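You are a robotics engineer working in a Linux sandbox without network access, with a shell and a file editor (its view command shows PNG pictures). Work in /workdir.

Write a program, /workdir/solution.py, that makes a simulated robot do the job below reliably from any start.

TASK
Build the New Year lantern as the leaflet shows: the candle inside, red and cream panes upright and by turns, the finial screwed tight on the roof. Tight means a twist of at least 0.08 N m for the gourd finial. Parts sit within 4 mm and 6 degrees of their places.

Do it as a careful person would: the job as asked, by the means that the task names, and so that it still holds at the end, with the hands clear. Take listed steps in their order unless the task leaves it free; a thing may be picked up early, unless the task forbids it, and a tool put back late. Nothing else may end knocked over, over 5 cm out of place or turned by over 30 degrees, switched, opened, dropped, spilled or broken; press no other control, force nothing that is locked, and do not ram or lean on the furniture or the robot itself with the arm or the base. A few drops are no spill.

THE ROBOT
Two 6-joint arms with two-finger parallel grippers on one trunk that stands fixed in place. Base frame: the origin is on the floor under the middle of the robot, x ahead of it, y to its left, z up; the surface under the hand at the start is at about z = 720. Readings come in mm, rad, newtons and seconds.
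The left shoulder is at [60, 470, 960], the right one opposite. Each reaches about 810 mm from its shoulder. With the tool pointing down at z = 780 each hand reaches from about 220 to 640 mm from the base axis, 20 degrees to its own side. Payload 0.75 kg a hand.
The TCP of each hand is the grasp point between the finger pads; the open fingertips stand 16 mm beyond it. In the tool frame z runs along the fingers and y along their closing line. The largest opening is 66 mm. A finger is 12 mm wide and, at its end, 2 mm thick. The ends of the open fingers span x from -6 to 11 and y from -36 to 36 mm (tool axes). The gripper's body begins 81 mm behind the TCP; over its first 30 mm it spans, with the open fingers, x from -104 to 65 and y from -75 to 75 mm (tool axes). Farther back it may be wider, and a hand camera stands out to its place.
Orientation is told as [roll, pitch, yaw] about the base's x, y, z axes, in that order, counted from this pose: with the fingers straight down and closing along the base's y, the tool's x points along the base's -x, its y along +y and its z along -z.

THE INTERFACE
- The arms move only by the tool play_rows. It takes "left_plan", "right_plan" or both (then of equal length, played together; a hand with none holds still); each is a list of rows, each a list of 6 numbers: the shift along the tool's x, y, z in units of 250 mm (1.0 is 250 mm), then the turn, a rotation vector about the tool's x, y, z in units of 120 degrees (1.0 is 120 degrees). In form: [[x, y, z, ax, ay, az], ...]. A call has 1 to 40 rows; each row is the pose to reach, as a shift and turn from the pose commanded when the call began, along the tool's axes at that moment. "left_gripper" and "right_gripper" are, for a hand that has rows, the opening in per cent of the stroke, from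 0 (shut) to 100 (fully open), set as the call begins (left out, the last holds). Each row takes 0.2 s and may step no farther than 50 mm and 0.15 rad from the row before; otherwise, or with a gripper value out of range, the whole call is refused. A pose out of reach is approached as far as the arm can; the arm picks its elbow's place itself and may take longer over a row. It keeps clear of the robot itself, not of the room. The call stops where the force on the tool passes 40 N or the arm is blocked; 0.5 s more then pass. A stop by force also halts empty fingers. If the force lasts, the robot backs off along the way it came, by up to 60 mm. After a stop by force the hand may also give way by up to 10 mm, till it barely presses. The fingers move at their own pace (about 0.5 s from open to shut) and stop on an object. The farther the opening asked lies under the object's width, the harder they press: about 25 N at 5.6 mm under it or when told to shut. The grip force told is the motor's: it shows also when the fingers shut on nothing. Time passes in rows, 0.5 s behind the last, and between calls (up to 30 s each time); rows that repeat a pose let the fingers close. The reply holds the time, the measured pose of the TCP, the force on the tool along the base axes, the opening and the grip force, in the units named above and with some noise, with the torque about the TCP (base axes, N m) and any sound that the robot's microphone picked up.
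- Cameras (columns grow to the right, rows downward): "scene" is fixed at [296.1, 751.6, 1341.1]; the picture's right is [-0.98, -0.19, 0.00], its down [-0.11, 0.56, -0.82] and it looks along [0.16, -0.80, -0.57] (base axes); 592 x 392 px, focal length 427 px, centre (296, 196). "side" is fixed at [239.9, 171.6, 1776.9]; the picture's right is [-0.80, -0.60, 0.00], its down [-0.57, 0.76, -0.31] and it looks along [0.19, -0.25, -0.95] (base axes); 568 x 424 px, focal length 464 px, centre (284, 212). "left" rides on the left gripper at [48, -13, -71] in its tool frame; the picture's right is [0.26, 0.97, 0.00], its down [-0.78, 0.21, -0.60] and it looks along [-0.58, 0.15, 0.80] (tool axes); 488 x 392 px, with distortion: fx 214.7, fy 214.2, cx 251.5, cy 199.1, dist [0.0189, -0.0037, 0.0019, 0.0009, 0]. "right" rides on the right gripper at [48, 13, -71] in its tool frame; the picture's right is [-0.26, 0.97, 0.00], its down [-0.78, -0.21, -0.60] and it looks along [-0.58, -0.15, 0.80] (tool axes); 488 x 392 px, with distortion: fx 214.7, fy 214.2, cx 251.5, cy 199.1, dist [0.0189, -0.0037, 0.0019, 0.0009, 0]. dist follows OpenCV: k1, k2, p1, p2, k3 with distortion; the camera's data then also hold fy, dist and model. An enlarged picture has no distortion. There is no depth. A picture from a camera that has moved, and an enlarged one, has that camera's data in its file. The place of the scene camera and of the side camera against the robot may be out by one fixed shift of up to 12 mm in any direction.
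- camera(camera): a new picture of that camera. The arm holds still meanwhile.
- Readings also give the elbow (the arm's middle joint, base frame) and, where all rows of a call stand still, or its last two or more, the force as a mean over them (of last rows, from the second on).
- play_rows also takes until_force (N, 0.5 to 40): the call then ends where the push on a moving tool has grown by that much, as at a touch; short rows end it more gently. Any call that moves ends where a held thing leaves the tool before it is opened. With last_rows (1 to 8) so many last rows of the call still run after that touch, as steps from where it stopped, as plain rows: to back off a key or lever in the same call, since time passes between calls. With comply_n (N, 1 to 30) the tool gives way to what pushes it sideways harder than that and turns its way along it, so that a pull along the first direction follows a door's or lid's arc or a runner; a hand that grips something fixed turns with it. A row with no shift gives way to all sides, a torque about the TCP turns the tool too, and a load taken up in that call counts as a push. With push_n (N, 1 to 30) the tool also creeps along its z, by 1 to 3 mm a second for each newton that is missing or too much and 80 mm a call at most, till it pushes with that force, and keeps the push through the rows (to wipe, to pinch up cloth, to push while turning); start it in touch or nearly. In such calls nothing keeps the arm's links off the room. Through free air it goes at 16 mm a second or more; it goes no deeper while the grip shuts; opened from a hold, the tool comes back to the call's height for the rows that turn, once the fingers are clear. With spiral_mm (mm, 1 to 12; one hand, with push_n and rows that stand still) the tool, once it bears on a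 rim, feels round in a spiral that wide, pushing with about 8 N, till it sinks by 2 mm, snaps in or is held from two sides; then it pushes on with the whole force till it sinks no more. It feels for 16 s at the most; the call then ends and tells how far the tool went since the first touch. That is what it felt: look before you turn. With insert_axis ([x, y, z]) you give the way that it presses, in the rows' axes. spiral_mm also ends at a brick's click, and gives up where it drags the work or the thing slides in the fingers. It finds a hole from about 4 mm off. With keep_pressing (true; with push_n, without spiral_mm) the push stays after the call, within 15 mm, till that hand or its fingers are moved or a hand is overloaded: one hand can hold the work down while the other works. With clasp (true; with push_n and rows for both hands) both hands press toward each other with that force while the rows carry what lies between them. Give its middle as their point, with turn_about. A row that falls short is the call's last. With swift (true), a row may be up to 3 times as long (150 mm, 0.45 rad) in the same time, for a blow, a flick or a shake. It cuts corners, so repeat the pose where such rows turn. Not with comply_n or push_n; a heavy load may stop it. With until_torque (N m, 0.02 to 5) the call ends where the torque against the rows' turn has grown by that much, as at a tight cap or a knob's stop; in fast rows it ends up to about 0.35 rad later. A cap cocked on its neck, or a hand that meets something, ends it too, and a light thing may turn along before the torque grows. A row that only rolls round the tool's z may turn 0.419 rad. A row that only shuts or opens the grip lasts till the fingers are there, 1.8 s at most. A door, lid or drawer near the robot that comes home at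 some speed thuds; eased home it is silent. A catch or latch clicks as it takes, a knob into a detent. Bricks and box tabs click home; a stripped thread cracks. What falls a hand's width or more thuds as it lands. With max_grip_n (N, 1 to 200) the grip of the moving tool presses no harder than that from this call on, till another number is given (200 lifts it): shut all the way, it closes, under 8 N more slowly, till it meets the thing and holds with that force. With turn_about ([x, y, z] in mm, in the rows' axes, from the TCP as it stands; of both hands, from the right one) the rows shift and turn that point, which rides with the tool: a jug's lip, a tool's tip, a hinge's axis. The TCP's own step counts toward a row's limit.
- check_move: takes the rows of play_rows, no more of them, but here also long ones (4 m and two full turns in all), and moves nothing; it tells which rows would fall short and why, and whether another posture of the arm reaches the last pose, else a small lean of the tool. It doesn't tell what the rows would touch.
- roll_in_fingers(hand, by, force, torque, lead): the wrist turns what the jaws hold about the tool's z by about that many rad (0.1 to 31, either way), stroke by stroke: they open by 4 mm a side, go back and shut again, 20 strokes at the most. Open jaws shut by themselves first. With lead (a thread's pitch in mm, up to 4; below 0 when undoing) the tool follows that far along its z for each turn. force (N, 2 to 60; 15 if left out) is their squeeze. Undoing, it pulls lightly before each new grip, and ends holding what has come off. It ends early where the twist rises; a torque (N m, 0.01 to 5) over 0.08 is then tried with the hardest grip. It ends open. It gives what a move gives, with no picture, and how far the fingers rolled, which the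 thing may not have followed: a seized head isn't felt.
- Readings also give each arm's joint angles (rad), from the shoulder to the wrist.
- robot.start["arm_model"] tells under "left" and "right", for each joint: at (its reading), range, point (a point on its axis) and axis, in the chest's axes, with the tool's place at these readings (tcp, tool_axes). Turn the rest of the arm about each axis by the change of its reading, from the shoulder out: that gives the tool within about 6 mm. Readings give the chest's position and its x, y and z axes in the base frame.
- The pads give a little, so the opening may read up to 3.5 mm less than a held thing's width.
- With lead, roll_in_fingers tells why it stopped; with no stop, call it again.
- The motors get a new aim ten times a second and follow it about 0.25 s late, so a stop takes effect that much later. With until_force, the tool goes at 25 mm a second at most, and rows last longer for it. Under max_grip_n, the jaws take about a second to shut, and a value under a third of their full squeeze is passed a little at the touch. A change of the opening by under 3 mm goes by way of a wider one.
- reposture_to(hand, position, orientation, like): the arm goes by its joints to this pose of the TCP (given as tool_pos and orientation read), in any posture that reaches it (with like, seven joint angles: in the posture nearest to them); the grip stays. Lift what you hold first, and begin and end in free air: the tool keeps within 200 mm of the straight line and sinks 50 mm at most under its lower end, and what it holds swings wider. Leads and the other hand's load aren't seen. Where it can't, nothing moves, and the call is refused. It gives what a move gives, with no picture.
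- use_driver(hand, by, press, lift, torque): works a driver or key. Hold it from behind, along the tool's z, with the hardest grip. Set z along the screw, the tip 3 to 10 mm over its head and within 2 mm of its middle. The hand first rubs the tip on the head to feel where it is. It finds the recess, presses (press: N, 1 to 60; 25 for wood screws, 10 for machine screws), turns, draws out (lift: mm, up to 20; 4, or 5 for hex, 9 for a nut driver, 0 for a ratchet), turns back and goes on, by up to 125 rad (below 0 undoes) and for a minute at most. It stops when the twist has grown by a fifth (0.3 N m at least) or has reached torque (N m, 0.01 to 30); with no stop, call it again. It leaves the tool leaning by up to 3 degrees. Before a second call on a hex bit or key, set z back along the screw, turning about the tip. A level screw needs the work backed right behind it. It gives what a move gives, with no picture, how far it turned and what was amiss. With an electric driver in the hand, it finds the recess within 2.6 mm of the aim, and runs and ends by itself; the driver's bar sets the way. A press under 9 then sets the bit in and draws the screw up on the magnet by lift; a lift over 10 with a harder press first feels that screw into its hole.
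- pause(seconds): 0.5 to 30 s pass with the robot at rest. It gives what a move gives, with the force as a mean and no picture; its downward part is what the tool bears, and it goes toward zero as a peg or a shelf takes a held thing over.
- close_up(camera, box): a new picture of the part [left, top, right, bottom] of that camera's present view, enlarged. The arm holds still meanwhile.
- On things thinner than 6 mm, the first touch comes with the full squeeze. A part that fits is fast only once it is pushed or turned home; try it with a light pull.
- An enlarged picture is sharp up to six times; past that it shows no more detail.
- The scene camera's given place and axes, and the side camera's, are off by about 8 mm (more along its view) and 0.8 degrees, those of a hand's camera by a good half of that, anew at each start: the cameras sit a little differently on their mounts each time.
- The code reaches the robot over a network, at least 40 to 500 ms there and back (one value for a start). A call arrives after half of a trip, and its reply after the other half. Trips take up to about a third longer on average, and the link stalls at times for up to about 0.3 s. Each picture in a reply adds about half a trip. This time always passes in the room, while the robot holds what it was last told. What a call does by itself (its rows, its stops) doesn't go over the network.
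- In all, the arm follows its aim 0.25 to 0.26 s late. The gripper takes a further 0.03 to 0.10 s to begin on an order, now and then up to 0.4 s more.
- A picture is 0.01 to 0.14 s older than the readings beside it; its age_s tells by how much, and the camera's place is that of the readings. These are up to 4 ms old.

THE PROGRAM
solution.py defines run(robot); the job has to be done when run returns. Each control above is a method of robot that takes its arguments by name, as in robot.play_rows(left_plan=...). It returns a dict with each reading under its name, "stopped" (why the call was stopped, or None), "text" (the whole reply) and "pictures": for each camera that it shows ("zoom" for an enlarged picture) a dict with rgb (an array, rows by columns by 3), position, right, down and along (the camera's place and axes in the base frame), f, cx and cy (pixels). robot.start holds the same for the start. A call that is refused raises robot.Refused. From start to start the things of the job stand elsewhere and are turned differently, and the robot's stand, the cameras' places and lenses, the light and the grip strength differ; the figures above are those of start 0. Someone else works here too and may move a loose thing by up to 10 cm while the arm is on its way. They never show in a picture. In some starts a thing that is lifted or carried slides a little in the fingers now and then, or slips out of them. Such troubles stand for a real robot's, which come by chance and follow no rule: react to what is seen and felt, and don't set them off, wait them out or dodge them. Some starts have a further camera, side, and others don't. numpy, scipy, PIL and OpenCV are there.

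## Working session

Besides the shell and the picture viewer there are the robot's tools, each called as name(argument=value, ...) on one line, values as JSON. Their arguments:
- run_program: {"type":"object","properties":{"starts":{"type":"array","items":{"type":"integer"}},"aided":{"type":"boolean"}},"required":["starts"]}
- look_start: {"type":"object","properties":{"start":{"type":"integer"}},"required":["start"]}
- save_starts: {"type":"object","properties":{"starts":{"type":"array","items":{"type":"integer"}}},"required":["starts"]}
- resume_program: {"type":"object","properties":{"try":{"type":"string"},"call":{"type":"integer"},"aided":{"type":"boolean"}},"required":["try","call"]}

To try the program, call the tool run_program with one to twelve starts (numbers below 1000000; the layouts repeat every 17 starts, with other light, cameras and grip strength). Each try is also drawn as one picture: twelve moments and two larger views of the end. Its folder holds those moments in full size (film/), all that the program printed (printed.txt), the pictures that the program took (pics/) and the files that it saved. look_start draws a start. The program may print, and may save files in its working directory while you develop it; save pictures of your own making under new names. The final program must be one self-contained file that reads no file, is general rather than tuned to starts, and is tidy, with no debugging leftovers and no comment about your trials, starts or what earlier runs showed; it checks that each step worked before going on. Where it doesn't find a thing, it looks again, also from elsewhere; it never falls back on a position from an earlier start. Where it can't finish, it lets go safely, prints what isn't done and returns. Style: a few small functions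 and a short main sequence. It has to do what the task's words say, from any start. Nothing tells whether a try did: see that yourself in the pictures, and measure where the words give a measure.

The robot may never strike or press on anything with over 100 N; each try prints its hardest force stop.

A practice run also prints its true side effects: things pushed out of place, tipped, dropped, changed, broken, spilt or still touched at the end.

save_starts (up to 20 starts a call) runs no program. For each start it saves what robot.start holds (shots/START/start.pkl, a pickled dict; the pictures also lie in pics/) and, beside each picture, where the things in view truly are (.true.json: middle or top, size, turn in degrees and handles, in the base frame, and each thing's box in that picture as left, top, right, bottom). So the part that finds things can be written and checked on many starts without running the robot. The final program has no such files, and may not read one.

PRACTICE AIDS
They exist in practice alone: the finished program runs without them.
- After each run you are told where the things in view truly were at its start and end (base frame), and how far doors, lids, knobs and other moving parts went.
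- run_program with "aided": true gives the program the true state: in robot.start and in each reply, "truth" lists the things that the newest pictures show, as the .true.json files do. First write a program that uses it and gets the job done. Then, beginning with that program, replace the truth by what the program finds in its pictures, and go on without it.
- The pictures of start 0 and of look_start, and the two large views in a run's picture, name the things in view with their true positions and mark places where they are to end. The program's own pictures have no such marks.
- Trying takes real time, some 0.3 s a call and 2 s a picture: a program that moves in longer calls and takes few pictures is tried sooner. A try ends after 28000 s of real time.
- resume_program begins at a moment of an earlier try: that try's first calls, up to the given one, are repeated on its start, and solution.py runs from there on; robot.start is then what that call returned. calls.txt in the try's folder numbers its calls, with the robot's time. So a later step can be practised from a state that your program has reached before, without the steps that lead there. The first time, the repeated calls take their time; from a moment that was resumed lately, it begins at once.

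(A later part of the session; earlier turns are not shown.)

```bash
cd /workdir && cat src/c_vision.py src/f_look.py
```

```text
# ---------------------------------------------------------------- fitting models to pictures

class View:
    """An undistorted picture; points are given in its camera's axes."""

    def __init__(self, picture):
        self.f, self.centre = picture['f'], np.array([picture['cx'], picture['cy']]) - 0.5
        self.image = cv2.GaussianBlur(picture['rgb'].astype(np.float32), (0, 0), 0.8)
        self.size = np.array(self.image.shape[1::-1])
        self.maps = {}

    def pixel(self, points):
        return self.centre + self.f * points[..., :2] / np.maximum(points[..., 2:], 1)

    def shows(self, points, margin=3):
        uv = self.pixel(points)
        return (points[..., 2] > 15) & (uv > margin).all(-1) & (uv < self.size - 1 - margin).all(-1)

    def sample(self, uv):
        uv = uv.astype(np.float32)
        return cv2.remap(self.image, uv[..., 0], uv[..., 1], cv2.INTER_LINEAR, borderMode=cv2.BORDER_REPLICATE)

    def tint(self, name, points):
        """From 0 to 1, how well the picture has the colour red, gold or pale at these points."""
        if name not in self.maps:
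            r, g, b = np.log(self.image + 14).transpose(2, 0, 1)
            red, gold = r - g - 0.5 * (g - b), g - b - 0.5 * (r - g)
            self.maps['red'], self.maps['gold'] = np.clip((red - 0.1) / 0.2, 0, 1), np.clip((gold - 0.45) / 0.25, 0, 1)
            self.maps['pale'] = (1 - self.maps['red']) * (1 - self.maps['gold']) * (g > np.median(g) - 0.5)
        i, j = np.moveaxis(np.clip(np.round(self.pixel(points)), 0, self.size - 1).astype(int), -1, 0)
        return self.maps[name][j, i] * self.shows(points)

    def edge_maps(self, cell):
        """How clearly an edge faces each of 16 ways (and of 8, sign aside), at 1/cell size."""
        if cell not in self.maps:
            small = np.log(cv2.resize(self.image, None, fx=1 / cell, fy=1 / cell, interpolation=cv2.INTER_AREA) + 14)
            gx, gy = cv2.Sobel(small, -1, 1, 0) / 8, cv2.Sobel(small, -1, 0, 1) / 8
            total, maps = (gx * gx + gy * gy).mean(2) + 0.03 ** 2, []
            for a in np.arange(16) * np.pi / 8:
                g = gx * np.float32(np.cos(a)) + gy * np.float32(np.sin(a))
                maps.append(cv2.GaussianBlur(((g * g).mean(2) / total) ** 2 * (g.mean(2) > 0), (0, 0), 0.8))
            maps = np.array(maps)
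            maps[:, [0, -1]] = maps[:, :, [0, -1]] = 0
            self.maps[cell] = np.concatenate([maps, maps[:8] + maps[8:]])
        return self.maps[cell]


class Outline:
    """The edge points of a shape that a view shows, with the shape at pose T in the camera's axes."""

    def __init__(self, view, shape, T, blockers=(), every=1):
        rows, eye = shape.rows[::every], inv(T)[:3, 3]
        sight = unit(eye - rows[:, :3])
        f1, f2 = (sight * rows[:, 6:9]).sum(1), (sight * rows[:, 9:12]).sum(1)
        rim = f1 * f2 < 0
        ok = (rim | (rows[:, 12] > 0) & (np.minimum(f1, f2) > 0.05)) & view.shows(apply(T, rows[:, :3]))
        ok[ok] = ~shape.hides(rows[ok, :3], eye, -0.2)
        for other, T_other, grow in blockers:
            ok[ok] = ~other.hides(apply(inv(T_other) @ T, rows[ok, :3]), inv(T_other)[:3, 3], grow)
        rows, rim = rows[ok], rim[ok]
        self.local, self.points = rows[:, :3], apply(T, rows[:, :3])
        self.uv = view.pixel(self.points)
        along = view.pixel(self.points + 0.1 * rows[:, 3:6] @ T[:3, :3].T) - self.uv
        outward = view.pixel(self.points + 0.05 * (rows[:, 6:9] + rows[:, 9:12]) @ T[:3, :3].T) - self.uv
        self.normal = unit(np.c_[along[:, 1], -along[:, 0]])
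        self.normal[rim & ((outward * self.normal).sum(1) > 0)] *= -1
        self.sign = rows[:, 13] * (rim | (rows[:, 6:9] == rows[:, 9:12]).all(1))
        self.weight = rows[:, 14] * np.linalg.norm(along, axis=1) * self.points[:, 2] / (0.1 * view.f)
        self.amount = float(self.weight.sum() * shape.step * every)

    def moved(self, steps):
        return self.local + steps[:, None, :3] + np.cross(steps[:, None, 3:], self.local)


def edges_near(view, line, reach):
    """For each outline point, the offsets of the picture's edges along its normal, and their clearness."""
    steps = np.arange(-reach - 2, reach + 2.01, 0.5)
    across = line.uv[:, None] + steps[None, :, None] * line.normal[:, None]
    tangent = line.normal[:, None, ::-1] * [-1, 1]
    colour = sum(view.sample(across + k * tangent) for k in (-1.2, 0, 1.2)) / 3
    slope = (colour[:, 4:] - colour[:, :-4]) / 2
    contrast = (slope / ((colour[:, 4:] + colour[:, :-4]) / 2 + 14))[:, 1:-1]
    size = np.sqrt((slope * slope).mean(2))
    a, b, c = size[:, :-2], size[:, 1:-1], size[:, 2:]
    peak = (b > a) & (b >= c)
    energy = (contrast * contrast).mean(2) * np.where(line.sign[:, None] * contrast.mean(2) < 0, 0.02, 1)
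    clear = peak * energy / (energy + 0.035 ** 2) * np.sqrt(b / (size.max(1, keepdims=True) + 1e-6))
    return steps[3:-3] + 0.25 * (a - c) / np.where(peak, a - 2 * b + c, -1), clear


def fit(view, shape, T, prior, spread, blockers=(), reaches=(8, 5, 3, 2, 2)):
    """Draws the outline onto the picture's edges, from pose T, held to prior by the covariance spread.

    Gives the pose, the share of the outline that lies on edges, and the information gained.
    """
    hold = np.linalg.inv(spread)
    for reach in reaches:
        line = Outline(view, shape, T, blockers)
        if line.amount < 20:
            return T, 0.0, np.zeros((6, 6))
        offset, clear = edges_near(view, line, reach)
        pull = np.c_[line.normal * view.f, -(line.normal * (line.uv - view.centre)).sum(1)]
        pull = pull / line.points[:, 2:] @ T[:3, :3]
        J = np.c_[pull, np.cross(line.local, pull)]
        gone, step = between(prior, T), np.zeros(6)
        for width in reach * np.array([0.7, 0.5, 0.4, 0.33, 0.33]):
            vote = clear * np.exp(-0.5 * ((offset - (J @ step)[:, None]) / width) ** 2)
            total = vote.sum(1)
            trust = line.weight * total / (total + 0.15) / (2 + 2 * width ** 2)
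            info = (J.T * trust) @ J
            step = np.linalg.solve(info + hold, (J.T * trust) @ ((vote * offset).sum(1) / (total + 1e-9)) - hold @ gone)
        T = T @ nudge(step)
    hit = (clear * np.exp(-0.5 * ((offset - (J @ step)[:, None]) / 1.2) ** 2)).max(1)
    return T, float(hit @ line.weight / line.weight.sum()), info


def sweep(view, line, T, steps, cell):
    """The share of the outline that lies on edges, at pose T moved by each of these steps."""
    maps = view.edge_maps(cell)
    way = np.round(np.arctan2(line.normal[:, 1], line.normal[:, 0]) * 8 / np.pi).astype(int)
    way = np.where(line.sign == 0, 16 + way % 8, (way + 8 * (line.sign < 0)) % 16)
    uv = (view.pixel(apply(T, line.moved(steps))) + 0.5) / cell
    uv = np.clip(uv, 0, np.array(maps.shape[:0:-1]) - 1).astype(int)
    return maps[way, uv[..., 1], uv[..., 0]] @ line.weight / line.weight.sum()


SCATTER = np.random.default_rng(0).normal(size=(2000, 6)) * np.linspace(0, 1, 2000)[:, None] ** 0.25 * 1.5


def track(view, shape, T, spread, blockers):
    """Fits a shape that is expected at pose T; the greater the doubt, the wider it first looks round."""
    line = Outline(view, shape, T, blockers, 1 + len(shape.rows) // 400)
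    if line.amount < 20:
        return T, 0.0, np.zeros((6, 6))
    steps = SCATTER @ np.linalg.cholesky(spread).T
    stray = ((view.pixel(apply(T, line.moved(steps[::20]))) - line.uv) * line.normal).sum(2).std(0).max()
    best = fit(view, shape, T, T, spread, blockers)
    if best[1] < (0.5 if stray < 2 else 0.72):
        cell = int(np.clip(stray / 5, 2, 8))
        scores = sweep(view, line, T, steps, cell) * (1 - 0.006 * (SCATTER ** 2).sum(1))
        for step in steps[np.argsort(-scores)[:5]]:
            found = fit(view, shape, T @ nudge(step), T, spread, blockers, (3 * cell + 4, 2 * cell + 3, 6, 4, 3, 2, 2))
            best = found if found[1] > best[1] + 0.01 else best
            if best[1] > 0.75:
                break
    return best


# ---------------------------------------------------------------- the things of the job

def grasp(point, tilt, yaw=0.0):
    """The tool's pose in a thing's axes, with the pads at this point; angles in degrees."""
    return pose(point) @ turned(yaw * DEG) @ turned(np.pi - tilt * DEG, Y) @ pose(-PAD)


# turns: how many turns about its axis look alike; skin: points that show its tint; floor: how high over
# the table it waits; askew: by how many degrees it may lean there; rack: what hides its foot there;
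# widths: what the shut fingers may measure on it.
Kind = namedtuple('Kind', 'name shape turns tint skin floor askew rack widths opening grasps')
ROUND = 24
RACK = solid_shape(block([-10, 10], [-28, 28], [-5, 15.5]))
TRUNK = solid_shape(block([40, 180], [-420, 420], [TABLE, 838]))
BASE = Kind('base', base_shape(), 6, 'red', circle(38, 19, 12), 0, 0.2, None, [13.8], 28,
            [grasp((x, y, 30), tilt) for y in (-SLOT, SLOT) for x, tilt in ((5, 25), (5, 35), (0, 43), (-7, 48))])
CANDLE = Kind('candle', candle_shape(), ROUND, 'pale', lathe([(10, 25), (10, 45)], 4), 5, 0.4, None, [38], 58,
              [grasp((0, 0, 40), tilt) for tilt in (20, 30)])
POST = Kind('post', post_shape(), ROUND, 'red', block([0], [0], range(40, 130, 15)), 6, 0.6, RACK, [11], 25,
            [grasp((0, 0, 113), tilt) for tilt in (25, 30)])
RED = Kind('red pane', pane_shape(True), 2, 'red', block([0], [-17, 17], [75, 90, 105]), 5, 2.5, RACK, [5], 22,
           [grasp((0, 0, 106), tilt, 90) for tilt in (0, 12, -12, 25, -25)])
CREAM = RED._replace(name='cream pane', shape=pane_shape(False), tint='pale')
CROWN = Kind('crown', crown_shape(), 6, 'red', circle(63, 9, 12), 13, 4, None, [11.8], 28,
             [grasp((4, y, 10), tilt) for y in (-SLOT, SLOT) for tilt in (22, 30)])
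ROOF = Kind('roof', roof_shape(), 6, 'red', circle(40, 28, 12), 5, 1, None, [23.4], 40,
            [grasp((0, 0, 63), tilt, yaw) for tilt in (5, 15, 22) for yaw in (0, 20, 40)])
FINIAL = Kind('finial', finial_shape(), ROUND, 'gold', lathe([(5, 6), (5, 16)], 4), 3, 0.5, None, [24.6, 15], 42,
              [grasp((0, 0, 11), tilt) for tilt in (30, 38, 44, 49)])
# depth: how deep a kind's seat is; slack: from how far off it finds it; rise: from how high it comes down.
Way = namedtuple('Way', 'depth slack rise')
WAY_IN = {'candle': Way(7, 1.6, 22), 'post': Way(17, 1.8, 32), 'red pane': Way(18, 1.6, 156), 'cream pane': Way(18, 1.6, 156),
          'crown': Way(17, 2.5, 32), 'roof': Way(9, 2.0, 24), 'finial': Way(4, 1.2, 19)}
BY_THE_KNOB = [grasp((0, 0, 31), tilt) for tilt in range(46, 59, 3)]   # the finial where it stands far out
FROM_ABOVE = [grasp((-PAD[0], 0, 10), 0)]   # the finial on the axis about which the wrist rolls


class Thing(Frame):
    def __init__(self, known, kind):
        super().__init__(known, None, pose(), doubt(0, 0))
        self.kind, self.shape, self.found, self.rack = kind, kind.shape, False, None
        self.origin, self.seat, self.tries, self.done = None, None, 0, False

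    def expect(self, T, shift, turn):
        """Sets it standing about there."""
        askew = self.kind.askew
        self.put(None, T, doubt([shift, shift, 1.0 if self.kind is BASE else 3.0], [askew, askew, turn]))

    def sits(self):
        """Whether it sits straight, its foot and middle near their places; a further try may be less exact."""
        points, turn = [0 * Z, self.shape.ball[0][2] * Z], between(self.seat, self.T)[3:]
        off = np.linalg.norm(apply(self.T, points) - apply(self.seat, points), axis=1).max()
        return off < min(2.4 + 0.4 * self.tries, 4.0) and length(turn * [1, 1, self.kind.turns < ROUND]) < 5 * DEG

    def alike(self):
        return [turned(k * 2 * np.pi / self.kind.turns) for k in range(self.kind.turns)]


def model_noise(shape, T):
    """How far a fit may be off for the model's own errors: most along the line of sight."""
    middle, size = shape.ball
    sight = inv(T)[:3, 3] - middle
    A = adjoint(pose(middle)) * doubt(0.12, 8 / size)
    depth = np.r_[sight * 0.22 / size, 0, 0, 0]
    return A @ A.T + np.outer(depth, depth)


class Scene:
    """The arms and the things, and what the hand cameras tell of them."""
    GOOD = 0.45

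    def __init__(self, robot):
        self.robot, self.known = robot, Filter()
        self.left, self.right = self.arms = [Arm(robot, self.known, side) for side in ('left', 'right')]
        kinds = [BASE, CANDLE] + 6 * [POST] + 3 * [RED] + 3 * [CREAM] + [CROWN, ROOF, FINIAL]
        self.things = [Thing(self.known, kind) for kind in kinds]

    def all(self, *kinds):
        return [thing for thing in self.things if thing.kind.name in [kind.name for kind in kinds]]

    def other(self, arm):
        return self.right if arm is self.left else self.left

    def blockers(self, arm, thing=None):
        """What may hide a thing from this arm's camera, in the camera's axes."""
        eye, other = inv(arm.camera.pose), self.other(arm)
        bodies = [(arm.shape(case=False), arm.pose, 0.8), (other.shape(), other.pose, 2.0), (TRUNK, pose(), 2.0)]
        bodies += [(t.shape, t.pose, 0.3) for t in self.things if t.found and t is not thing]
        bodies += [(thing.rack, thing.pose, 0.0)] if thing and thing.rack else []
        return [(shape, eye @ T, grow) for shape, T, grow in bodies]

    def zoom(self, arm, *things):
        """An enlarged picture of where the things are expected; None if that is out of view."""
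        corners, full = [], np.array([488, 392])
        for thing in things:
            T, _, spread = self.known.relate(arm.camera, thing)
            points = apply(T, thing.shape.cloud)
            uv = [251, 199] + 216 * points[:, :2] / np.maximum(points[:, 2:], 1)
            uv = uv[((uv > 0) & (uv < full)).all(1)]
            stray = np.sqrt(np.trace(spread[:3, :3]) + np.trace(spread[3:, 3:]) * thing.shape.ball[1] ** 2)
            margin = 6 + 216 * stray / np.linalg.norm(points, axis=1).mean()
            corners += [uv.min(0) - margin, uv.max(0) + margin] if len(uv) > 10 else []
        if not corners:
            return None
        low, high = np.clip([np.min(corners, 0), np.max(corners, 0)], 0, full)
        size = full * max(((high - low) / full).max(), 0.2)
        corner = np.clip((low + high - size) / 2, 0, full - size)
        return arm.picture(np.r_[corner, corner + size])

    def measure(self, arm, view, thing, least=GOOD):
        """Fits the thing in a picture and, if that fits well, learns from it. Gives the score."""
        T, _, spread = self.known.relate(arm.camera, thing)
        noise = model_noise(thing.shape, T)
        found, score, info = track(view, thing.shape, T, spread + noise, self.blockers(arm, thing))
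        if score >= least:
            self.known.correct(arm.camera, thing, found, info, noise)
        return score

    def look(self, arm, thing, *beside, wide=False):
        """Lists which are seen, of a thing and those beside it; wide makes room for them in the picture."""
        view = self.zoom(arm, thing, *beside[:wide * len(beside)])
        return [t for t in (*beside, thing) if view and self.measure(arm, view, t) >= self.GOOD]

    def look_at_fingers(self, arm):
        """Finds how the camera sits on the hand."""
        view, noise = arm.picture(), np.diag(doubt(0.2, 0.3) ** 2)
        T, _, spread = self.known.relate(arm.camera, arm.hand)
        found, score, info = track(view, arm.shape(case=False), T, spread + noise, ())
        if score >= self.GOOD:
            self.known.correct(arm.camera, arm.hand, found, info, noise)
        return score >= self.GOOD

    def guesses(self, arm, view, kind):
        """Poses on the table where the picture has a kind's tint and outline, the likeliest first."""
        eye, blockers, best = inv(arm.camera.pose), self.blockers(arm), []
        grid = np.mgrid[190:850:2.5, -560:560:2.5, :1].reshape(3, -1).T + (TABLE + kind.floor) * Z
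        grid = grid[view.shows(apply(eye, grid + kind.shape.ball[0])) & (apply(eye, grid)[:, 2] < 600)]
        grid = grid[view.tint(kind.tint, apply(eye, grid[:, None] + kind.skin)).mean(1) > 0.5]
        yaws = {ROUND: [0], 6: range(0, 60, 5), 2: [0]}[kind.turns]
        patch = (grid[:, :2] // 35) @ [1000, 1]
        for spots in (grid[patch == p] for p in np.unique(patch)):
            scored = []
            for T in (pose(spots.mean(0)) @ turned(yaw * DEG) for yaw in yaws):
                hiding = blockers + ([(kind.rack, eye @ T, 0.0)] if kind.rack else [])
                line = Outline(view, kind.shape, eye @ T, hiding, 1 + len(kind.shape.rows) // 300)
                if line.amount > kind.shape.ball[1] * 1.3:
                    steps = np.c_[apply(inv(T), spots), 0 * spots]
                    scores = sweep(view, line, eye @ T, steps, 2 if kind.shape.ball[1] > 85 else 1)
                    scored.append((scores.max(), T @ nudge(steps[scores.argmax()])))
            best += sorted(scored, key=lambda guess: -guess[0])[:1]
        return sorted(best, key=lambda guess: -guess[0])

    def confirm(self, arm, thing, T):
        """Looks closely whether the thing stands about there, and takes it in if so."""
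        thing.rack = thing.kind.rack
        thing.put(arm.camera, inv(arm.camera.pose) @ T, doubt([4, 4, 2], [thing.kind.askew + 0.4] * 2 + [3]))
        view = self.zoom(arm, thing)
        if view is None:
            return False
        start, _, spread = self.known.relate(arm.camera, thing)
        start, score, _ = track(view, thing.shape, start, spread, self.blockers(arm, thing))
        if score < self.GOOD or view.tint(thing.kind.tint, apply(start, thing.kind.skin)).mean() < 0.5:
            return False
        thing.expect(T, 40, 20 * (thing.kind.turns < ROUND))
        T, _, spread = self.known.relate(arm.camera, thing)
        noise = model_noise(thing.shape, start)
        found, score, info = fit(view, thing.shape, start, T, spread + noise, self.blockers(arm, thing))
        twin = any(t.found and apart(t.pose, arm.camera.pose @ found) < 20 for t in self.things if t.parent is None)
        thing.found = score >= self.GOOD + 0.05 and not twin
        if thing.found:
            self.known.correct(arm.camera, thing, found, info, noise)
        return thing.found

    def taken(self, arm, kind, T):
        """Whether things already found stand there, or in front of it."""
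        skin, eye = apply(T, kind.skin), arm.camera.pose[:3, 3]
        hidden = np.zeros(len(skin), bool)
        for t in (t for t in self.things if t.found):
            hidden |= t.shape.hides(apply(inv(t.pose), skin), apply(inv(t.pose), eye), 2.0)
        return hidden.mean() > 0.45

    def search(self, arm, kinds):
        """Looks for the missing things of these kinds from where the hand is, near ones first."""
        view, eye, misses = arm.picture(), arm.camera.pose[:3, 3], 0
        guesses = [(score - length(T[:3, 3] - eye) / 400, kind, T) for kind in kinds if self.missing(kind)
                   for score, T in self.guesses(arm, view, kind) if score > 0.35]
        for _, kind, T in sorted(guesses, key=lambda guess: -guess[0]):
            if misses < 4 and self.missing(kind) and not self.taken(arm, kind, T):
                misses += not self.confirm(arm, self.missing(kind)[0], T)

    def missing(self, *kinds):
        return [thing for thing in self.all(*kinds) if not thing.found]
```

```bash
cd /workdir && cat dev/hooks.py dev/offline.py dev/drift.py dev/basetrack.py dev/panetrack.py dev/x_main.py dev/ov.py
```

```text
# ================================================================ DEV HOOKS
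import pickle, time, os, sys
np.set_printoptions(precision=2, suppress=True, linewidth=200)
_LOG = open('log.txt', 'w'); _N = [0, 0]; _TRUTH = {}; _CLOCK = [0]
def _real():
    os.utime('log.txt'); return os.path.getmtime('log.txt') - _T0
_T0 = os.path.getmtime('log.txt')
def log(*a):
    print('[%d %.0f %.0f]' % (_N[0], _CLOCK[0], _real()), *a, file=_LOG, flush=True)
def wrap(a, period=2 * np.pi): return (a + period / 2) % period - period / 2
def six(e): return '%s %s' % (e[:3].round(1), (e[3:] / DEG).round(1))
class Spy:
    def __init__(s, r): s.r = r; s.start = r.start; s.Refused = r.Refused
    def __getattr__(s, k):
        if k in ('r',) or k.startswith('__'): raise AttributeError(k)
        f = getattr(s.r, k)
        def g(**kw):
            out = f(**kw); _N[0] += 1; _CLOCK[0] = out.get('clock', _CLOCK[0])
            if out.get('truth'):
                _TRUTH['last'] = out['truth']
                with open('truth.pkl', 'ab') as fh: pickle.dump((_N[0], _CLOCK[0], out['truth']), fh)
            if out.get('stopped'): log('STOPPED', k, out['stopped'])
            if k not in ('close_up', 'camera'):
                t = out['text']
                for line in t.split('\n'):
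                    if line and 'joints allow' not in line and not line.startswith(('clock', 'left_', 'right_', 'chest', 'truth')): log('   text:', line[:300])
            return out
        return g
def bgr(v): return (255 * (np.clip(v.image[:, :, ::-1], 0, 255) / 255.) ** 0.7).astype(np.uint8)
os.makedirs('ov', exist_ok=True)
_track, _last = track, {}
def track(view, shape, T, spread, blockers):
    out = _track(view, shape, T, spread, blockers)
    _last.update(view=view, shape=shape, T=T, spread=spread, blockers=blockers, out=out)
    return out
def overlay(tag):
    v, out = _last['view'], _last['out']; im = bgr(v)
    line = Outline(v, _last['shape'], out[0], _last['blockers'])
    for q in line.uv: cv2.circle(im, (int(q[0] * 16), int(q[1] * 16)), 10, (0, 255, 0), -1, cv2.LINE_AA, 4)
    cv2.putText(im, '%d %s %.2f' % (_N[0], tag, out[1]), (4, 385), 0, .55, (0, 0, 0), 3); cv2.putText(im, '%d %s %.2f' % (_N[0], tag, out[1]), (4, 385), 0, .55, (0, 255, 255), 1)
    _N[1] += 1; cv2.imwrite('ov/%04d_%d.jpg' % (_N[0], _N[1]), im, [1, 88])
    with open('fits.pkl', 'ab') as f:
        pickle.dump(dict(n=_N[0], tag=tag, T=_last['T'], spread=_last['spread'], out=out, bl=[(getattr(b[0], 'tag', None), b[1], b[2]) for b in _last['blockers']]), f)
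    return line.amount
_gs = gripper_shape
def gripper_shape(o, c=0):
    s = _gs(o, c); s.tag = ('grip', o, c); return s
for _k in BASE, CANDLE, POST, RED, CREAM, CROWN, ROOF, FINIAL: _k.shape.tag = _k.name
RACK.tag = 'rack'
def wrapm(cls, name):
    def deco(f):
        old = getattr(cls, name)
        setattr(cls, name, lambda *a, **k: f(old, *a, **k))
    return deco
def nm(s, t): return '%s%d' % (t.kind.name, s.things.index(t))
@wrapm(Scene, 'measure')
def _(old, s, arm, view, thing, *a, **k):
    sc = old(s, arm, view, thing, *a, **k); am = overlay(arm.side[0] + ' ' + nm(s, thing))
    log('    measure', arm.side[0], nm(s, thing), 'score %.2f amount %d f %d' % (sc, am, view.f), 'moved', six(between(_last['T'], _last['out'][0])), 'sd', six(np.sqrt(np.diag(_last['spread']))))
    return sc
@wrapm(Scene, 'look_at_fingers')
def _(old, s, arm):
    ok = old(s, arm); overlay('fingers'); log('fingers', arm.side, '%.2f' % _last['out'][1], arm.camera.T[:3, 3]); return ok
@wrapm(Scene, 'confirm')
def _(old, s, arm, thing, T):
    n = _N[0]; ok = old(s, arm, thing, T)
    if _N[0] > n: overlay('confirm %s %s' % (thing.kind.name, ok)); log('  confirm', thing.kind.name, T[:3, 3], ok, '%.2f' % _last['out'][1], thing.pose[:3, 3] if ok else '')
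    return ok
@wrapm(Scene, 'guesses')
def _(old, s, arm, view, kind):
    g = old(s, arm, view, kind); log(' guesses', arm.side, kind.name, len(g), np.array([x[0] for x in g[:8]])); return g
@wrapm(Cell, 'travel')
def _(old, s, arm, B, *a, **k):
    t = time.process_time(); old(s, arm, B, *a, **k); log('  travel', arm.side[0], B[:3, 3].round(), 'err', six(between(B, arm.pose)), 'q', arm.links.read, 'cpu %.1f' % (time.process_time() - t))
def truth(*names):
    for t in _TRUTH.get('last', []):
        if not names or any(n in t['name'] for n in names): log('      TRUE', t['name'], t['centre'], 'yaw', t['yaw'], 'tilt', t['tilt'], t['foot_top_z'])
def report(s):
    for t in s.things:
        if t.found: log('   thing', nm(s, t), apply(t.pose, [0, 0, t.shape.ball[0][2]]).round(1), 'foot %.1f yaw %.1f lean %.1f' % (t.pose[2, 3], heading(t.pose[:, 0]) / DEG, lean(t.pose) / DEG))
        else: log('   MISSING', nm(s, t))
def dump(s):
    F = s.known.frames; ix = lambda f: None if f is None else F.index(f)
    st = dict(P=s.known.P, start=_START[0], n=_N[0], extra={k: v for k, v in s.__dict__.items() if isinstance(v, (int, float, str, np.ndarray))},
              frames=[dict(errors=f.errors, read=f.read) if isinstance(f, Links) else dict(T=f.T, parent=ix(f.parent)) for f in F],
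              things=[(t.found, t.rack is not None) for t in s.things], more=[dict(origin=t.origin, seat=t.seat, tries=t.tries, done=t.done) for t in s.things],
              arms=[dict(sag=a.sag, play=a.play, command=a.command, told=a.told, width=a.width, held=ix(a.held), reply={k: v for k, v in a.reply.items() if k != 'pictures'}) for a in s.arms])
    pickle.dump(st, open('state_%d.pkl' % _N[0], 'wb')); log('STATE saved', _N[0])
_START = [None]
def restore(robot, path):
    st = pickle.load(open(path, 'rb')); robot.start = _START[0] = st['start']; s = Job(robot); F = s.known.frames; _N[0] = st['n']
    s.known.P = st['P']; s.__dict__.update(st['extra'])
    for f, d in zip(F, st['frames']):
        f.__dict__.update(d)
        if 'parent' in d: f.parent = None if d['parent'] is None else F[d['parent']]
    for t, (found, rack) in zip(s.things, st['things']): t.found, t.rack = found, t.kind.rack if rack else None
    for t, d in zip(s.things, st.get('more', ())): t.__dict__.update(d)
    for a, d in zip(s.arms, st['arms']):
        a.__dict__.update(d); a.held = None if d['held'] is None else F[d['held']]
    return s
def fresh(robot):
    st = dict(robot.start); st['pictures'] = {k: dict(v, rgb=v['rgb'][:8, :8]) for k, v in st['pictures'].items()}; _START[0] = st
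    return Job(robot)
@wrapm(Hands, 'steer')
def _(old, s, arm, host, target, watch, *a, **k):
    moving = arm.held or arm.hand
    def w():
        m0 = between(host.pose @ target, moving.pose); ok = bool(watch()); log('   steer', arm.side[0], nm(s, host), ok, 'before', six(m0), 'after', six(between(host.pose @ target, moving.pose))); return ok
    r = old(s, arm, host, target, w, *a, **k); log('  steered', r); return r
@wrapm(Arm, 'grip')
def _(old, a, o, **k):
    T = a.pose; r = old(a, o, **k); log('  grip', a.side[0], o, 'width', a.width, 'force', a.reply[a.side + '_finger_force'], 'moved', six(between(T, a.pose))); return r
@wrapm(Hands, 'lift')
def _(old, s, arm, thing, G, h):
    r = old(s, arm, thing, G, h); log('  lifted', nm(s, thing), r, 'pad in thing', apply(inv(thing.T), PAD), 'lean %.1f' % (lean(thing.pose) / DEG)); return r
@wrapm(Hands, 'lower')
def _(old, s, arm, host, seat, depth):
    r = old(s, arm, host, seat, depth); log('  pressed', r, six(between(host.pose @ seat, arm.held.pose)), 'force', arm.reply[arm.side + '_ft_force']); return r
@wrapm(Hands, 'take')
def _(old, s, arm, t, plan, *a):
    log('TAKE', nm(s, t), 'at', t.pose[:3, 3], 'cost %.2f' % plan.cost)
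    if plan.cost < np.inf: log('  plan', arm.side[0], 'tilt %.0f z %.0f' % (180 - lean(plan.grasp) / DEG, apply(plan.grasp, PAD)[2]), 'q', arm.joints(t.pose @ plan.grasp), 'goal', plan.goal[:3, 3], arm.joints(plan.goal @ plan.grasp))
    return old(s, arm, t, plan, *a)
@wrapm(Job, 'fit_in')
def _(old, s, arm, thing, host, seat, *a, **k):
    if thing.done: return True
    log('FIT', nm(s, thing)); r = old(s, arm, thing, host, seat, *a, **k)
    log('FITTED', r, nm(s, thing), 'at', apply(thing.pose, [0, 0, thing.shape.ball[0][2]]), 'in host', thing.T[:3, 3], 'off %.1f' % length((thing.T - seat)[:2, 3]), 'lean %.1f' % (lean(thing.T) / DEG))
    near(apply(thing.pose, thing.shape.ball[0])); truth('base'); dump(s); return r
def near(p):
    t = min(_TRUTH.get('last', []), key=lambda t: length(p - t['centre']), default=None)
    if t: log('      TRUE', t['name'], t['centre'], 'yaw', t['yaw'], 'tilt', t['tilt'], t['foot_top_z'])
@wrapm(Job, 'carry_out')
def _(old, s, step):
    import traceback
    def logged():
        try: step()
        except Exception: log('FAILED', traceback.format_exc()); dump(s); raise
    logged.__name__ = step.__name__
    log('STEP', step.__name__); r = old(s, logged); dump(s); audit(s, step.__name__)
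    if not r or step.__name__ in ('get_ready', 'withdraw'): report(s)
    return r
def audit(s, tag):
    if not _TRUTH: return
    s.robot.camera(camera='scene'); tt = _TRUTH['last']; b = [t for t in tt if 'base' in t['name']]
    if b and tag not in ('get_ready', 'draw_base_near'):
        c = np.array(b[0]['centre'][:2]); log('AUDIT', tag, 'base', b[0]['centre'], b[0]['yaw'], [(t['name'].replace('lantern ', ''), round(length(t['centre'][:2] - c), 1), t['centre'][2], t['tilt']) for t in tt if length(t['centre'][:2] - c) < 80 and t is not b[0]])
def steps(job, names):
    for name in names:
        if not job.carry_out(getattr(job, name)): break
@wrapm(Arm, 'follow')
def _(old, a, path, *ar, **k):
    d = dict(side=a.side, n=_N[0], q0=a.links.read.copy(), path=np.array([a.links.reading(q) for q in path]), sag=a.sag.copy(), play=a.play.copy(), free=k.get('free', True), held=a.held and a.held.kind.name, c0=inverse(inv(a.shoulder) @ a.command))
    r = old(a, path, *ar, **k); d.update(q1=a.links.read.copy(), stopped=r)
    with open('moves.pkl', 'ab') as f: pickle.dump(d, f)
    if len(path) < 12: log('     move', a.side[0], len(path), 'by', ((d['path'][-1] - d['q0']) * 1e3).round(), 'miss', ((d['q1'] - d['path'][-1]) * 1e3).round(1))
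    return r
@wrapm(Hands, 'attempt')
def _(old, s, action, arm, thing, *a):
    def act(*a):
        try: return action(*a)
        except Slipped as e:
            log('SLIPPED', e, nm(s, thing), 'believed', thing.pose[:3, 3], 'width', arm.width); print('SLIPPED', nm(s, thing), _N[0]); dump(s); raise
    return old(s, act, arm, thing, *a)
@wrapm(Hands, 'find_again')
def _(old, s, arm, thing):
    log('FIND AGAIN', nm(s, thing), thing.pose[:3, 3]); print('FIND AGAIN', nm(s, thing), _N[0]); old(s, arm, thing); log('FOUND AGAIN', thing.pose[:3, 3])
@wrapm(Scene, 'search')
def _(old, s, arm, kinds):
    dump(s); return old(s, arm, kinds)
@wrapm(Hands, 'leave')
def _(old, s, arm, thing, host, seat):
    log('  release at', six(between(host.pose @ seat, thing.pose))); r = old(s, arm, thing, host, seat)
    log('  left', r, six(between(seat, thing.T)), 'middle', apply(inv(seat) @ thing.T, thing.shape.ball[0][2] * Z) - thing.shape.ball[0][2] * Z); return r
@wrapm(Hands, 'inspect')
def _(old, s, arm, thing, host):
    r = old(s, arm, thing, host); log('  inspect', nm(s, thing), r, six(between(thing.seat, thing.T)), 'hand', apply(inv(host.pose @ thing.seat) @ arm.pose, PAD)); return r
@wrapm(Arm, 'roll')
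def _(old, a, angle, *ar, **k):
    q = a.links.read[5]; old(a, angle, *ar, **k); r = a.reply
    log('    roll %.2f q6 %.3f -> %.3f lag %.1f' % (angle, q, a.links.read[5], 1e3 * wrap(inverse(inv(a.shoulder) @ a.command)[5] - a.links.read[5])), 'torque', r['right_wrist_torque'], 'force', r['right_ft_force'], 'w', a.width, 'grip', r['right_finger_force'])
@wrapm(Job, 'finial_height')
def _(old, s, arm):
    z = old(s, arm); log('FINIAL on roof', s.finial.T[:3, 3], 'lean %.1f' % (lean(s.finial.T) / DEG), 'hand', apply(inv(s.roof.pose), arm.pose[:3, 3]), 'roof', six(between(pose(9 * Z), s.roof.T)), 'base yaw %.1f' % (heading(s.base.pose[:, 0]) / DEG)); truth('base', 'roof'); return z
ALL = ['get_ready', 'draw_base_near', 'put_candle', 'put_posts', 'put_panes', 'put_crown', 'put_roof', 'fetch_finial', 'put_finial', 'withdraw']
import sys,glob,pickle,time,json
sys.path.insert(0,'/workdir/dev')
for _p in sorted(glob.glob('/workdir/src/*.py')): exec(open(_p).read())
from sheet import *
np.set_printoptions(precision=2,suppress=True,linewidth=200)
def six(e): return '%s %s' % (e[:3].round(1), (e[3:] / DEG).round(1))
class Fake:
    Refused=KeyError
    def close_up(s,camera,box):
        p=dict(s.pic); k=488/(box[2]-box[0])
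        if k!=1:
            M=np.array([[k,0,-box[0]*k+(k-1)/2],[0,k,-box[1]*k+(k-1)/2]]); p['rgb']=cv2.warpAffine(p['rgb'],M,(488,392),flags=cv2.INTER_CUBIC)
            p['f']*=k; p['cx']=(p['cx']-box[0])*k; p['cy']=(p['cy']-box[1])*k
        return {'pictures':{'zoom':p}}
def pic(run,n):
    f=zooms('/workdir/runs/'+run)[n]; p=json.load(open(f+'.json')); p['rgb']=np.ascontiguousarray(cv2.imread(f+'.png')[:,:,::-1]); return p
def restore(run,n):
    st=pickle.load(open('/workdir/runs/%s/state_%d.pkl'%(run,n),'rb')); robot=Fake(); robot.start=st['start']; s=Job(robot); F=s.known.frames
    s.known.P = st['P']; s.__dict__.update(st['extra'])
    for f, d in zip(F, st['frames']):
        f.__dict__.update(d)
        if 'parent' in d: f.parent = None if d['parent'] is None else F[d['parent']]
    for t, (found, rack) in zip(s.things, st['things']): t.found, t.rack = found, t.kind.rack if rack else None
    for t, d in zip(s.things, st.get('more', ())): t.__dict__.update(d)
    for a, d in zip(s.arms, st['arms']):
        a.__dict__.update(d); a.held = None if d['held'] is None else F[d['held']]
    return s
def true_things(n):
    out={}
    for f in glob.glob('/workdir/shots/%d/**/*.true.json'%(n%17),recursive=True):
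        d=json.load(open(f))
        for t in (d if isinstance(d,list) else d['things']): out[tuple(t['centre'])]=t
    return list(out.values())
import sys,pickle,glob,numpy as np
np.set_printoptions(precision=1,suppress=True,linewidth=220)
def moves(run):
    out=[]
    with open('/workdir/runs/%s/moves.pkl'%run,'rb') as f:
        while True:
            try: out.append(pickle.load(f))
            except EOFError: return out
if __name__=='__main__':
    M=[m for m in moves(sys.argv[1]) if m['side'][0]==sys.argv[2]]
    for a,b in zip(M,M[1:]):
        if int(sys.argv[3])<=a['n']<=int(sys.argv[4]):
            print(a['n'],len(a['path']),'by',((a['path'][-1]-a['q0'])*1e3).round(),'miss',(a['q1']-a['path'][-1])*1e3,'drift',(b['q0']-a['q1'])*1e3,'sag',a['sag'][1:3]*1e3,'play',a['play'][1:3]*1e3, 'q',a['q1'].round(2).tolist()[:5])
"""when did the base (or a fitted part) move?"""
import pickle,sys,numpy as np,re
for run in sys.argv[1:]:
    f=open(f'runs/{run}/truth.pkl','rb'); last=None
    L=open(f'runs/{run}/log.txt').read().split('\n')
    steps=[(int(l[1:].split()[0]),l.split()[-1]) for l in L if ' STEP ' in l]
    out=[]
    while True:
        try: n,c,t=pickle.load(f)
        except EOFError: break
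        b=[x for x in t if 'base' in x['name']]
        if not b: continue
        v=np.r_[b[0]['centre'],b[0]['yaw'],b[0]['tilt']]
        st=[s for k,s in steps if k<n][-1]
        if last is not None and np.abs(v-last).max()>2 and st not in('draw_base_near',): out.append('%d %s %s'%(n,st,(v-last).astype(int).tolist()))
        if last is None or np.abs(v-last).max()>2 or st=='draw_base_near': last=v
    print(run,out)
"""when did fitted panes change their lean?"""
import pickle,sys,numpy as np,re
for run in sys.argv[1:]:
    f=open(f'runs/{run}/truth.pkl','rb'); last={}
    L=open(f'runs/{run}/log.txt').read().split('\n')
    marks=[(int(l[1:].split()[0]),l.split('] ',1)[1][:22].strip()) for l in L if l.startswith('[') and re.match(r'\s*(STEP|FIT |pressed|travel|grip|inspect|left|steered|lifted|roll|release)',l.split('] ',1)[1])]
    fits=[(int(l[1:].split()[0]),l.split('] ',1)[1][:16]) for l in L if l.startswith('[') and re.match(r'(STEP|FIT )',l.split('] ',1)[1])]
    print(run)
    while True:
        try: n,c,t=pickle.load(f)
        except EOFError: break
        b=[x for x in t if 'base' in x['name']]
        if not b: continue
        for p in t:
            d=np.array(p['centre'])-b[0]['centre']
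            if 'pane' in p['name'] and abs(d[2]-63)<1.5 and np.hypot(*d[:2])<70:
                k=int(((np.degrees(np.arctan2(d[1],d[0]))-b[0]['yaw']+30)%360)//60); v=p['tilt']*np.sign(np.hypot(*d[:2])-60.6)
                if k in last and abs(v-last[k])>=2: print('  ',n,'slot',k,'dir %.0f'%np.degrees(np.arctan2(d[1],d[0])),last[k],'->',v,[m for q,m in fits if q<n][-1],[(q,m) for q,m in marks if q>=n][:1])
                if k not in last or abs(v-last[k])>=2: last[k]=v

_run, _Job = run, Job
def run(robot):
    spy = Spy(robot); st = dict(robot.start); st['pictures'] = {k: dict(v, rgb=v['rgb'][:8, :8]) for k, v in st['pictures'].items()}; _START[0] = st
    _run(spy)
"""ov.py run from to [cols] [pattern] -> tmp/ov.png"""
import sys,glob,cv2
sys.path.insert(0,'/workdir/dev')
from sheet import *
d=glob.glob('/workdir/runs/'+sys.argv[1]+'*')[0]
ns=set()
for a in sys.argv[2].split(','):
    a=[int(x) for x in a.split('-')]; ns|=set(range(a[0],a[-1]+1))
fs=sorted(glob.glob(d+'/ov/*.jpg'),key=lambda f:int(f.split('_')[-1][:-4]))
fs=[f for f in fs if int(f.split('/')[-1][:4]) in ns]
ims=[cv2.imread(f) for f in fs]
have={int(f.split('/')[-1][:4]) for f in fs}
for n in sorted(ns-have):
    for f in [zooms(d)[n]+'.png'] if n in zooms(d) else []: ims.append((255*(cv2.imread(f)/255.)**.7).astype(np.uint8))
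cols=int(sys.argv[3]) if len(sys.argv)>3 else min(4,len(ims)); k=float(sys.argv[4]) if len(sys.argv)>4 else 1
sheet(ims,'/workdir/tmp/ov.png',cols,(int(488*k),int(392*k)))
```

```bash
cd /workdir && python3 dev/basetrack.py 023_start1 023_start10 023_start11 023_start12 023_start13; awk '/^\[2(3[0-9]|4[0-9]|5[0-2]) /' runs/023_start12/log.txt | cut -c1-220; ls runs/023_start12 | head -50; sed -n 240,252p runs/023_start12/calls.txt | cut -c1-300
```

```text
023_start1 ['339 put_panes [5, 15, 0, 14, 0]']
023_start10 ['347 put_panes [5, 15, 0, 14, 0]']
023_start11 ['256 put_panes [10, 36, 0, 28, 0]', '281 put_panes [-40, -9, 0, -31, 0]']
023_start12 ['248 put_panes [0, 22, 0, 16, 0]']
023_start13 ['252 put_panes [-15, -10, 0, -13, 0]']
[230 400 638]      move r 6 by [  0.  18.  14.   6. -33.  -8.] miss [-0.9 -1.6 -3.5 -1.8  3.  -0.6]
[230 400 638]   pressed True [ 1.3 -0.1  0.7] [ 0.  -0.2  0.1] force [-0.4, 0.2, -0.3]
[231 401 640]      move r 2 by [ 1.  2.  3.  2. -3.  1.] miss [-1.5 -1.3 -3.1  0.5  1.5 -2.5]
[232 403 643]      move r 2 by [ 1.  1.  3. -0. -1.  2.] miss [-1.3 -1.1 -3.6  0.4  1.6 -2.3]
[232 403 643]   release at [1.4 0.4 0.6] [ 0.1 -0.2  0.1]
[233 405 645]   grip r 7.5 width 7.8 force 0.1 moved [ 0.1  0.  -0.1] [-0.  0.  0.]
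[234 406 646]   grip r 22 width 21.6 force 0.1 moved [ 0.1 -0.   0. ] [0.1 0.2 0. ]
[235 406 647]     measure r base0 score 0.87 amount 407 f 388 moved [-0.1 -0.5 -0.1] [-0. -0.  0.] sd [0.5 0.4 0.6] [0.1 0.2 0.2]
[235 406 648]     measure r red pane9 score 0.72 amount 545 f 388 moved [-0.4 -0.3  0.3] [-0.4  1.  -0.3] sd [0.7 0.8 1.1] [1.5 1.5 0.7]
[236 406 649]     measure l base0 score 0.76 amount 1230 f 535 moved [ 0.1  0.2 -0.7] [-0.  0.  0.] sd [0.7 0.3 0.8] [0.1 0.1 0.2]
[236 406 649]     measure l red pane9 score 0.63 amount 640 f 535 moved [-0.   0.1  0.1] [ 0.3 -0.1  0.1] sd [0.5 1.  1. ] [0.5 0.2 0.2]
[236 406 649]   inspect red pane9 True [-0.3 -0.1  0.4] [-0.1  1.  -0.1] hand [  1.14   0.18 107.25]
[237 408 650]   grip r 22 width 21.6 force 0.1 moved [-0.   0.1  0. ] [ 0. -0. -0.]
[238 411 653]      move r 8 by [ -0. -55. -56. -11. 110.  22.] miss [-0.6 -0.7 -1.6 -3.4  1.3  0.4]
[239 411 654]     measure r base0 score 0.87 amount 410 f 508 moved [ 0.1 -0.1  0.1] [-0.  -0.1  0. ] sd [0.5 0.5 0.7] [0.1 0.2 0.3]
[239 411 655]     measure r red pane9 score 0.70 amount 547 f 508 moved [-0.6 -0.2  0.4] [-0.2  1.2 -0.1] sd [0.7 0.8 1.2] [1.5 1.5 0.7]
[240 411 657]     measure l base0 score 0.77 amount 1232 f 535 moved [-0.3 -0.  -0.8] [-0. -0. -0.] sd [0.7 0.3 0.7] [0.1 0.1 0.2]
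[240 411 657]     measure l red pane9 score 0.62 amount 774 f 535 moved [ 0.1 -0.1 -0.1] [ 0.1 -0.1  0.2] sd [0.5 1.  1. ] [0.4 0.2 0.2]
[240 411 657]   inspect red pane9 True [-0.5 -0.1  0.3] [-0.1  1.1  0. ] hand [  1.76  -0.63 150.07]
[240 411 657]   left True [-0.5 -0.1  0.3] [-0.1  1.1  0. ] middle [ 0.76 -0.03  0.33]
[240 411 657] FITTED True red pane9 at [351.55 -55.43 802.35] in host [ -0.13 -60.17  20.34] off 0.5 lean 1.1
[240 411 657]       TRUE red lantern pane [352.0, -53.0, 802.0] yaw -75.0 tilt 1 [740.0, 864.0]
[240 411 657]       TRUE lantern base [293.0, -69.0, 739.0] yaw -15.0 tilt 0 [720.0, 758.0]
[240 411 657] STATE saved 240
[240 411 657] FIT red pane8
[240 411 657] TAKE red pane8 at [ 442.67 -368.    725.58] cost 0.63
[240 411 657]   plan r tilt 0 z 106 q [ 0.27  0.51  1.73 -0.01  0.86 -1.28] goal [249.48 -28.18 739.97] [ 1.16  0.76  1.25 -0.    1.14  0.38]
[241 418 662]   travel r [ 436. -365.  884.] err [-0.  -0.9 -1.5] [ 0.2 -0.1  0.1] q [ 0.26  0.41  1.7   0.05  0.96 -1.3 ] cpu 0.3
[242 418 664]     measure r red pane8 score 0.64 amount 419 f 603 moved [ 0.1 -0.3  0.4] [-0.3 -0.4 -0.2] sd [1.5 1.4 1.3] [1.3 1.3 1.1]
[243 421 666]      move r 8 by [   4.   83.   51.  -10. -135.   15.] miss [-0.3 -3.3  4.7 -0.2 -3.5 -2.5]
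[244 421 667]     measure r red pane8 score 0.63 amount 597 f 457 moved [-0.   0.1 -0.2] [-0.  -0.  -0.1] sd [0.5 0.8 0.8] [0.4 0.2 0.2]
[244 421 667]    steer r red pane8 True before [ 0.3  0.6 -0.2] [ 0.1 -0.  -0.1] after [ 0.5  0.5 -0.3] [ 0.1 -0.  -0.2]
[244 421 667]   steered True
[245 423 669]   grip r 0 width 3.8 force 31.7 moved [-0.1 -0.1 -0.3] [-0.  -0.1 -0.1]
[246 426 673]      move r 8 by [ -0. -84. -52.   2. 136.  -3.] miss [ 0.5  0.1  2.8  2.1  0.9 -3. ]
[247 426 675]     measure r red pane8 score 0.69 amount 427 f 427 moved [-1.  -0.1 -0.8] [-0.3  0.4 -0.5] sd [0.8 4.4 1.6] [2.3 0.4 0.7]
[247 426 675]   lifted red pane8 True pad in thing [  0.11  -0.41 106.7 ] lean 2.2
[248 431 687]   travel r [ 251.  -26. 1013.] err [0.5 0.8 0. ] [ 0.1  0.3 -0.1] q [1.15 0.63 0.92 0.05 1.57 0.36] cpu 0.2
[249 431 690]     measure r base0 score 0.25 amount 742 f 412 moved [-0.7  0.9  0.5] [0.1 0.1 0. ] sd [1.1 1.1 1.1] [0.2 0.2 0.2]
[249 431 690]     measure r red pane8 score 0.66 amount 409 f 412 moved [1.2 1.8 0.9] [ 1.1 -0.7  0.2] sd [1.  6.  2.2] [3.  0.5 0.9]
[250 431 693]     measure l base0 score 0.28 amount 1240 f 337 moved [0.3 0.2 0.3] [ 0.  0. -0.] sd [0.7 0.2 0.7] [0.1 0.1 0.1]
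[250 431 693]     measure l red pane8 score 0.80 amount 1012 f 337 moved [ 0.5  0.8 -2. ] [-0.1 -0.   0.1] sd [1.  0.9 1.3] [0.3 0.3 0.4]
[251 431 696]     measure l base0 score 0.37 amount 1308 f 335 moved [16.5 -4.1 -0.6] [ 0.  -0.   8.5] sd [6.  6.  0.7] [0.1 0.1 3. ]
[251 431 696]     measure l red pane8 score 0.80 amount 1010 f 335 moved [ 0.2 -0.1 -0.1] [-0. -0.  0.] sd [0.8 0.4 0.4] [0.2 0.2 0.3]
[252 431 699]     measure r base0 score 0.41 amount 739 f 469 moved [21.7 -6.6 -0.1] [-0.  -0.1  8.6] sd [6.1 6.  1. ] [0.2 0.2 3. ]
[252 431 699]     measure r red pane8 score 0.64 amount 412 f 469 moved [-0.2 -0.1  0.6] [ 0.   0.1 -0. ] sd [0.3 0.4 0.7] [0.2 0.2 0.3]
calls.txt
film
film.png
fits.pkl
log.txt
moves.pkl
ov
pics
printed.txt
solution.py
state_105.pkl
state_126.pkl
state_14.pkl
state_146.pkl
state_168.pkl
state_189.pkl
state_210.pkl
state_22.pkl
state_240.pkl
state_271.pkl
state_298.pkl
state_32.pkl
state_331.pkl
state_365.pkl
state_40.pkl
state_405.pkl
state_427.pkl
state_44.pkl
state_448.pkl
state_451.pkl
state_466.pkl
state_469.pkl
state_556.pkl
state_559.pkl
state_60.pkl
state_7.pkl
state_85.pkl
truth.pkl
240 411.5 s close_up
241 417.8 s play_rows
242 417.9 s close_up
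243 420.8 s play_rows
244 420.9 s close_up
245 422.8 s play_rows
246 425.5 s play_rows
247 425.6 s close_up
248 431.1 s play_rows
249 431.2 s close_up
250 432.3 s close_up
251 433.1 s close_up
252 433.9 s close_up
```

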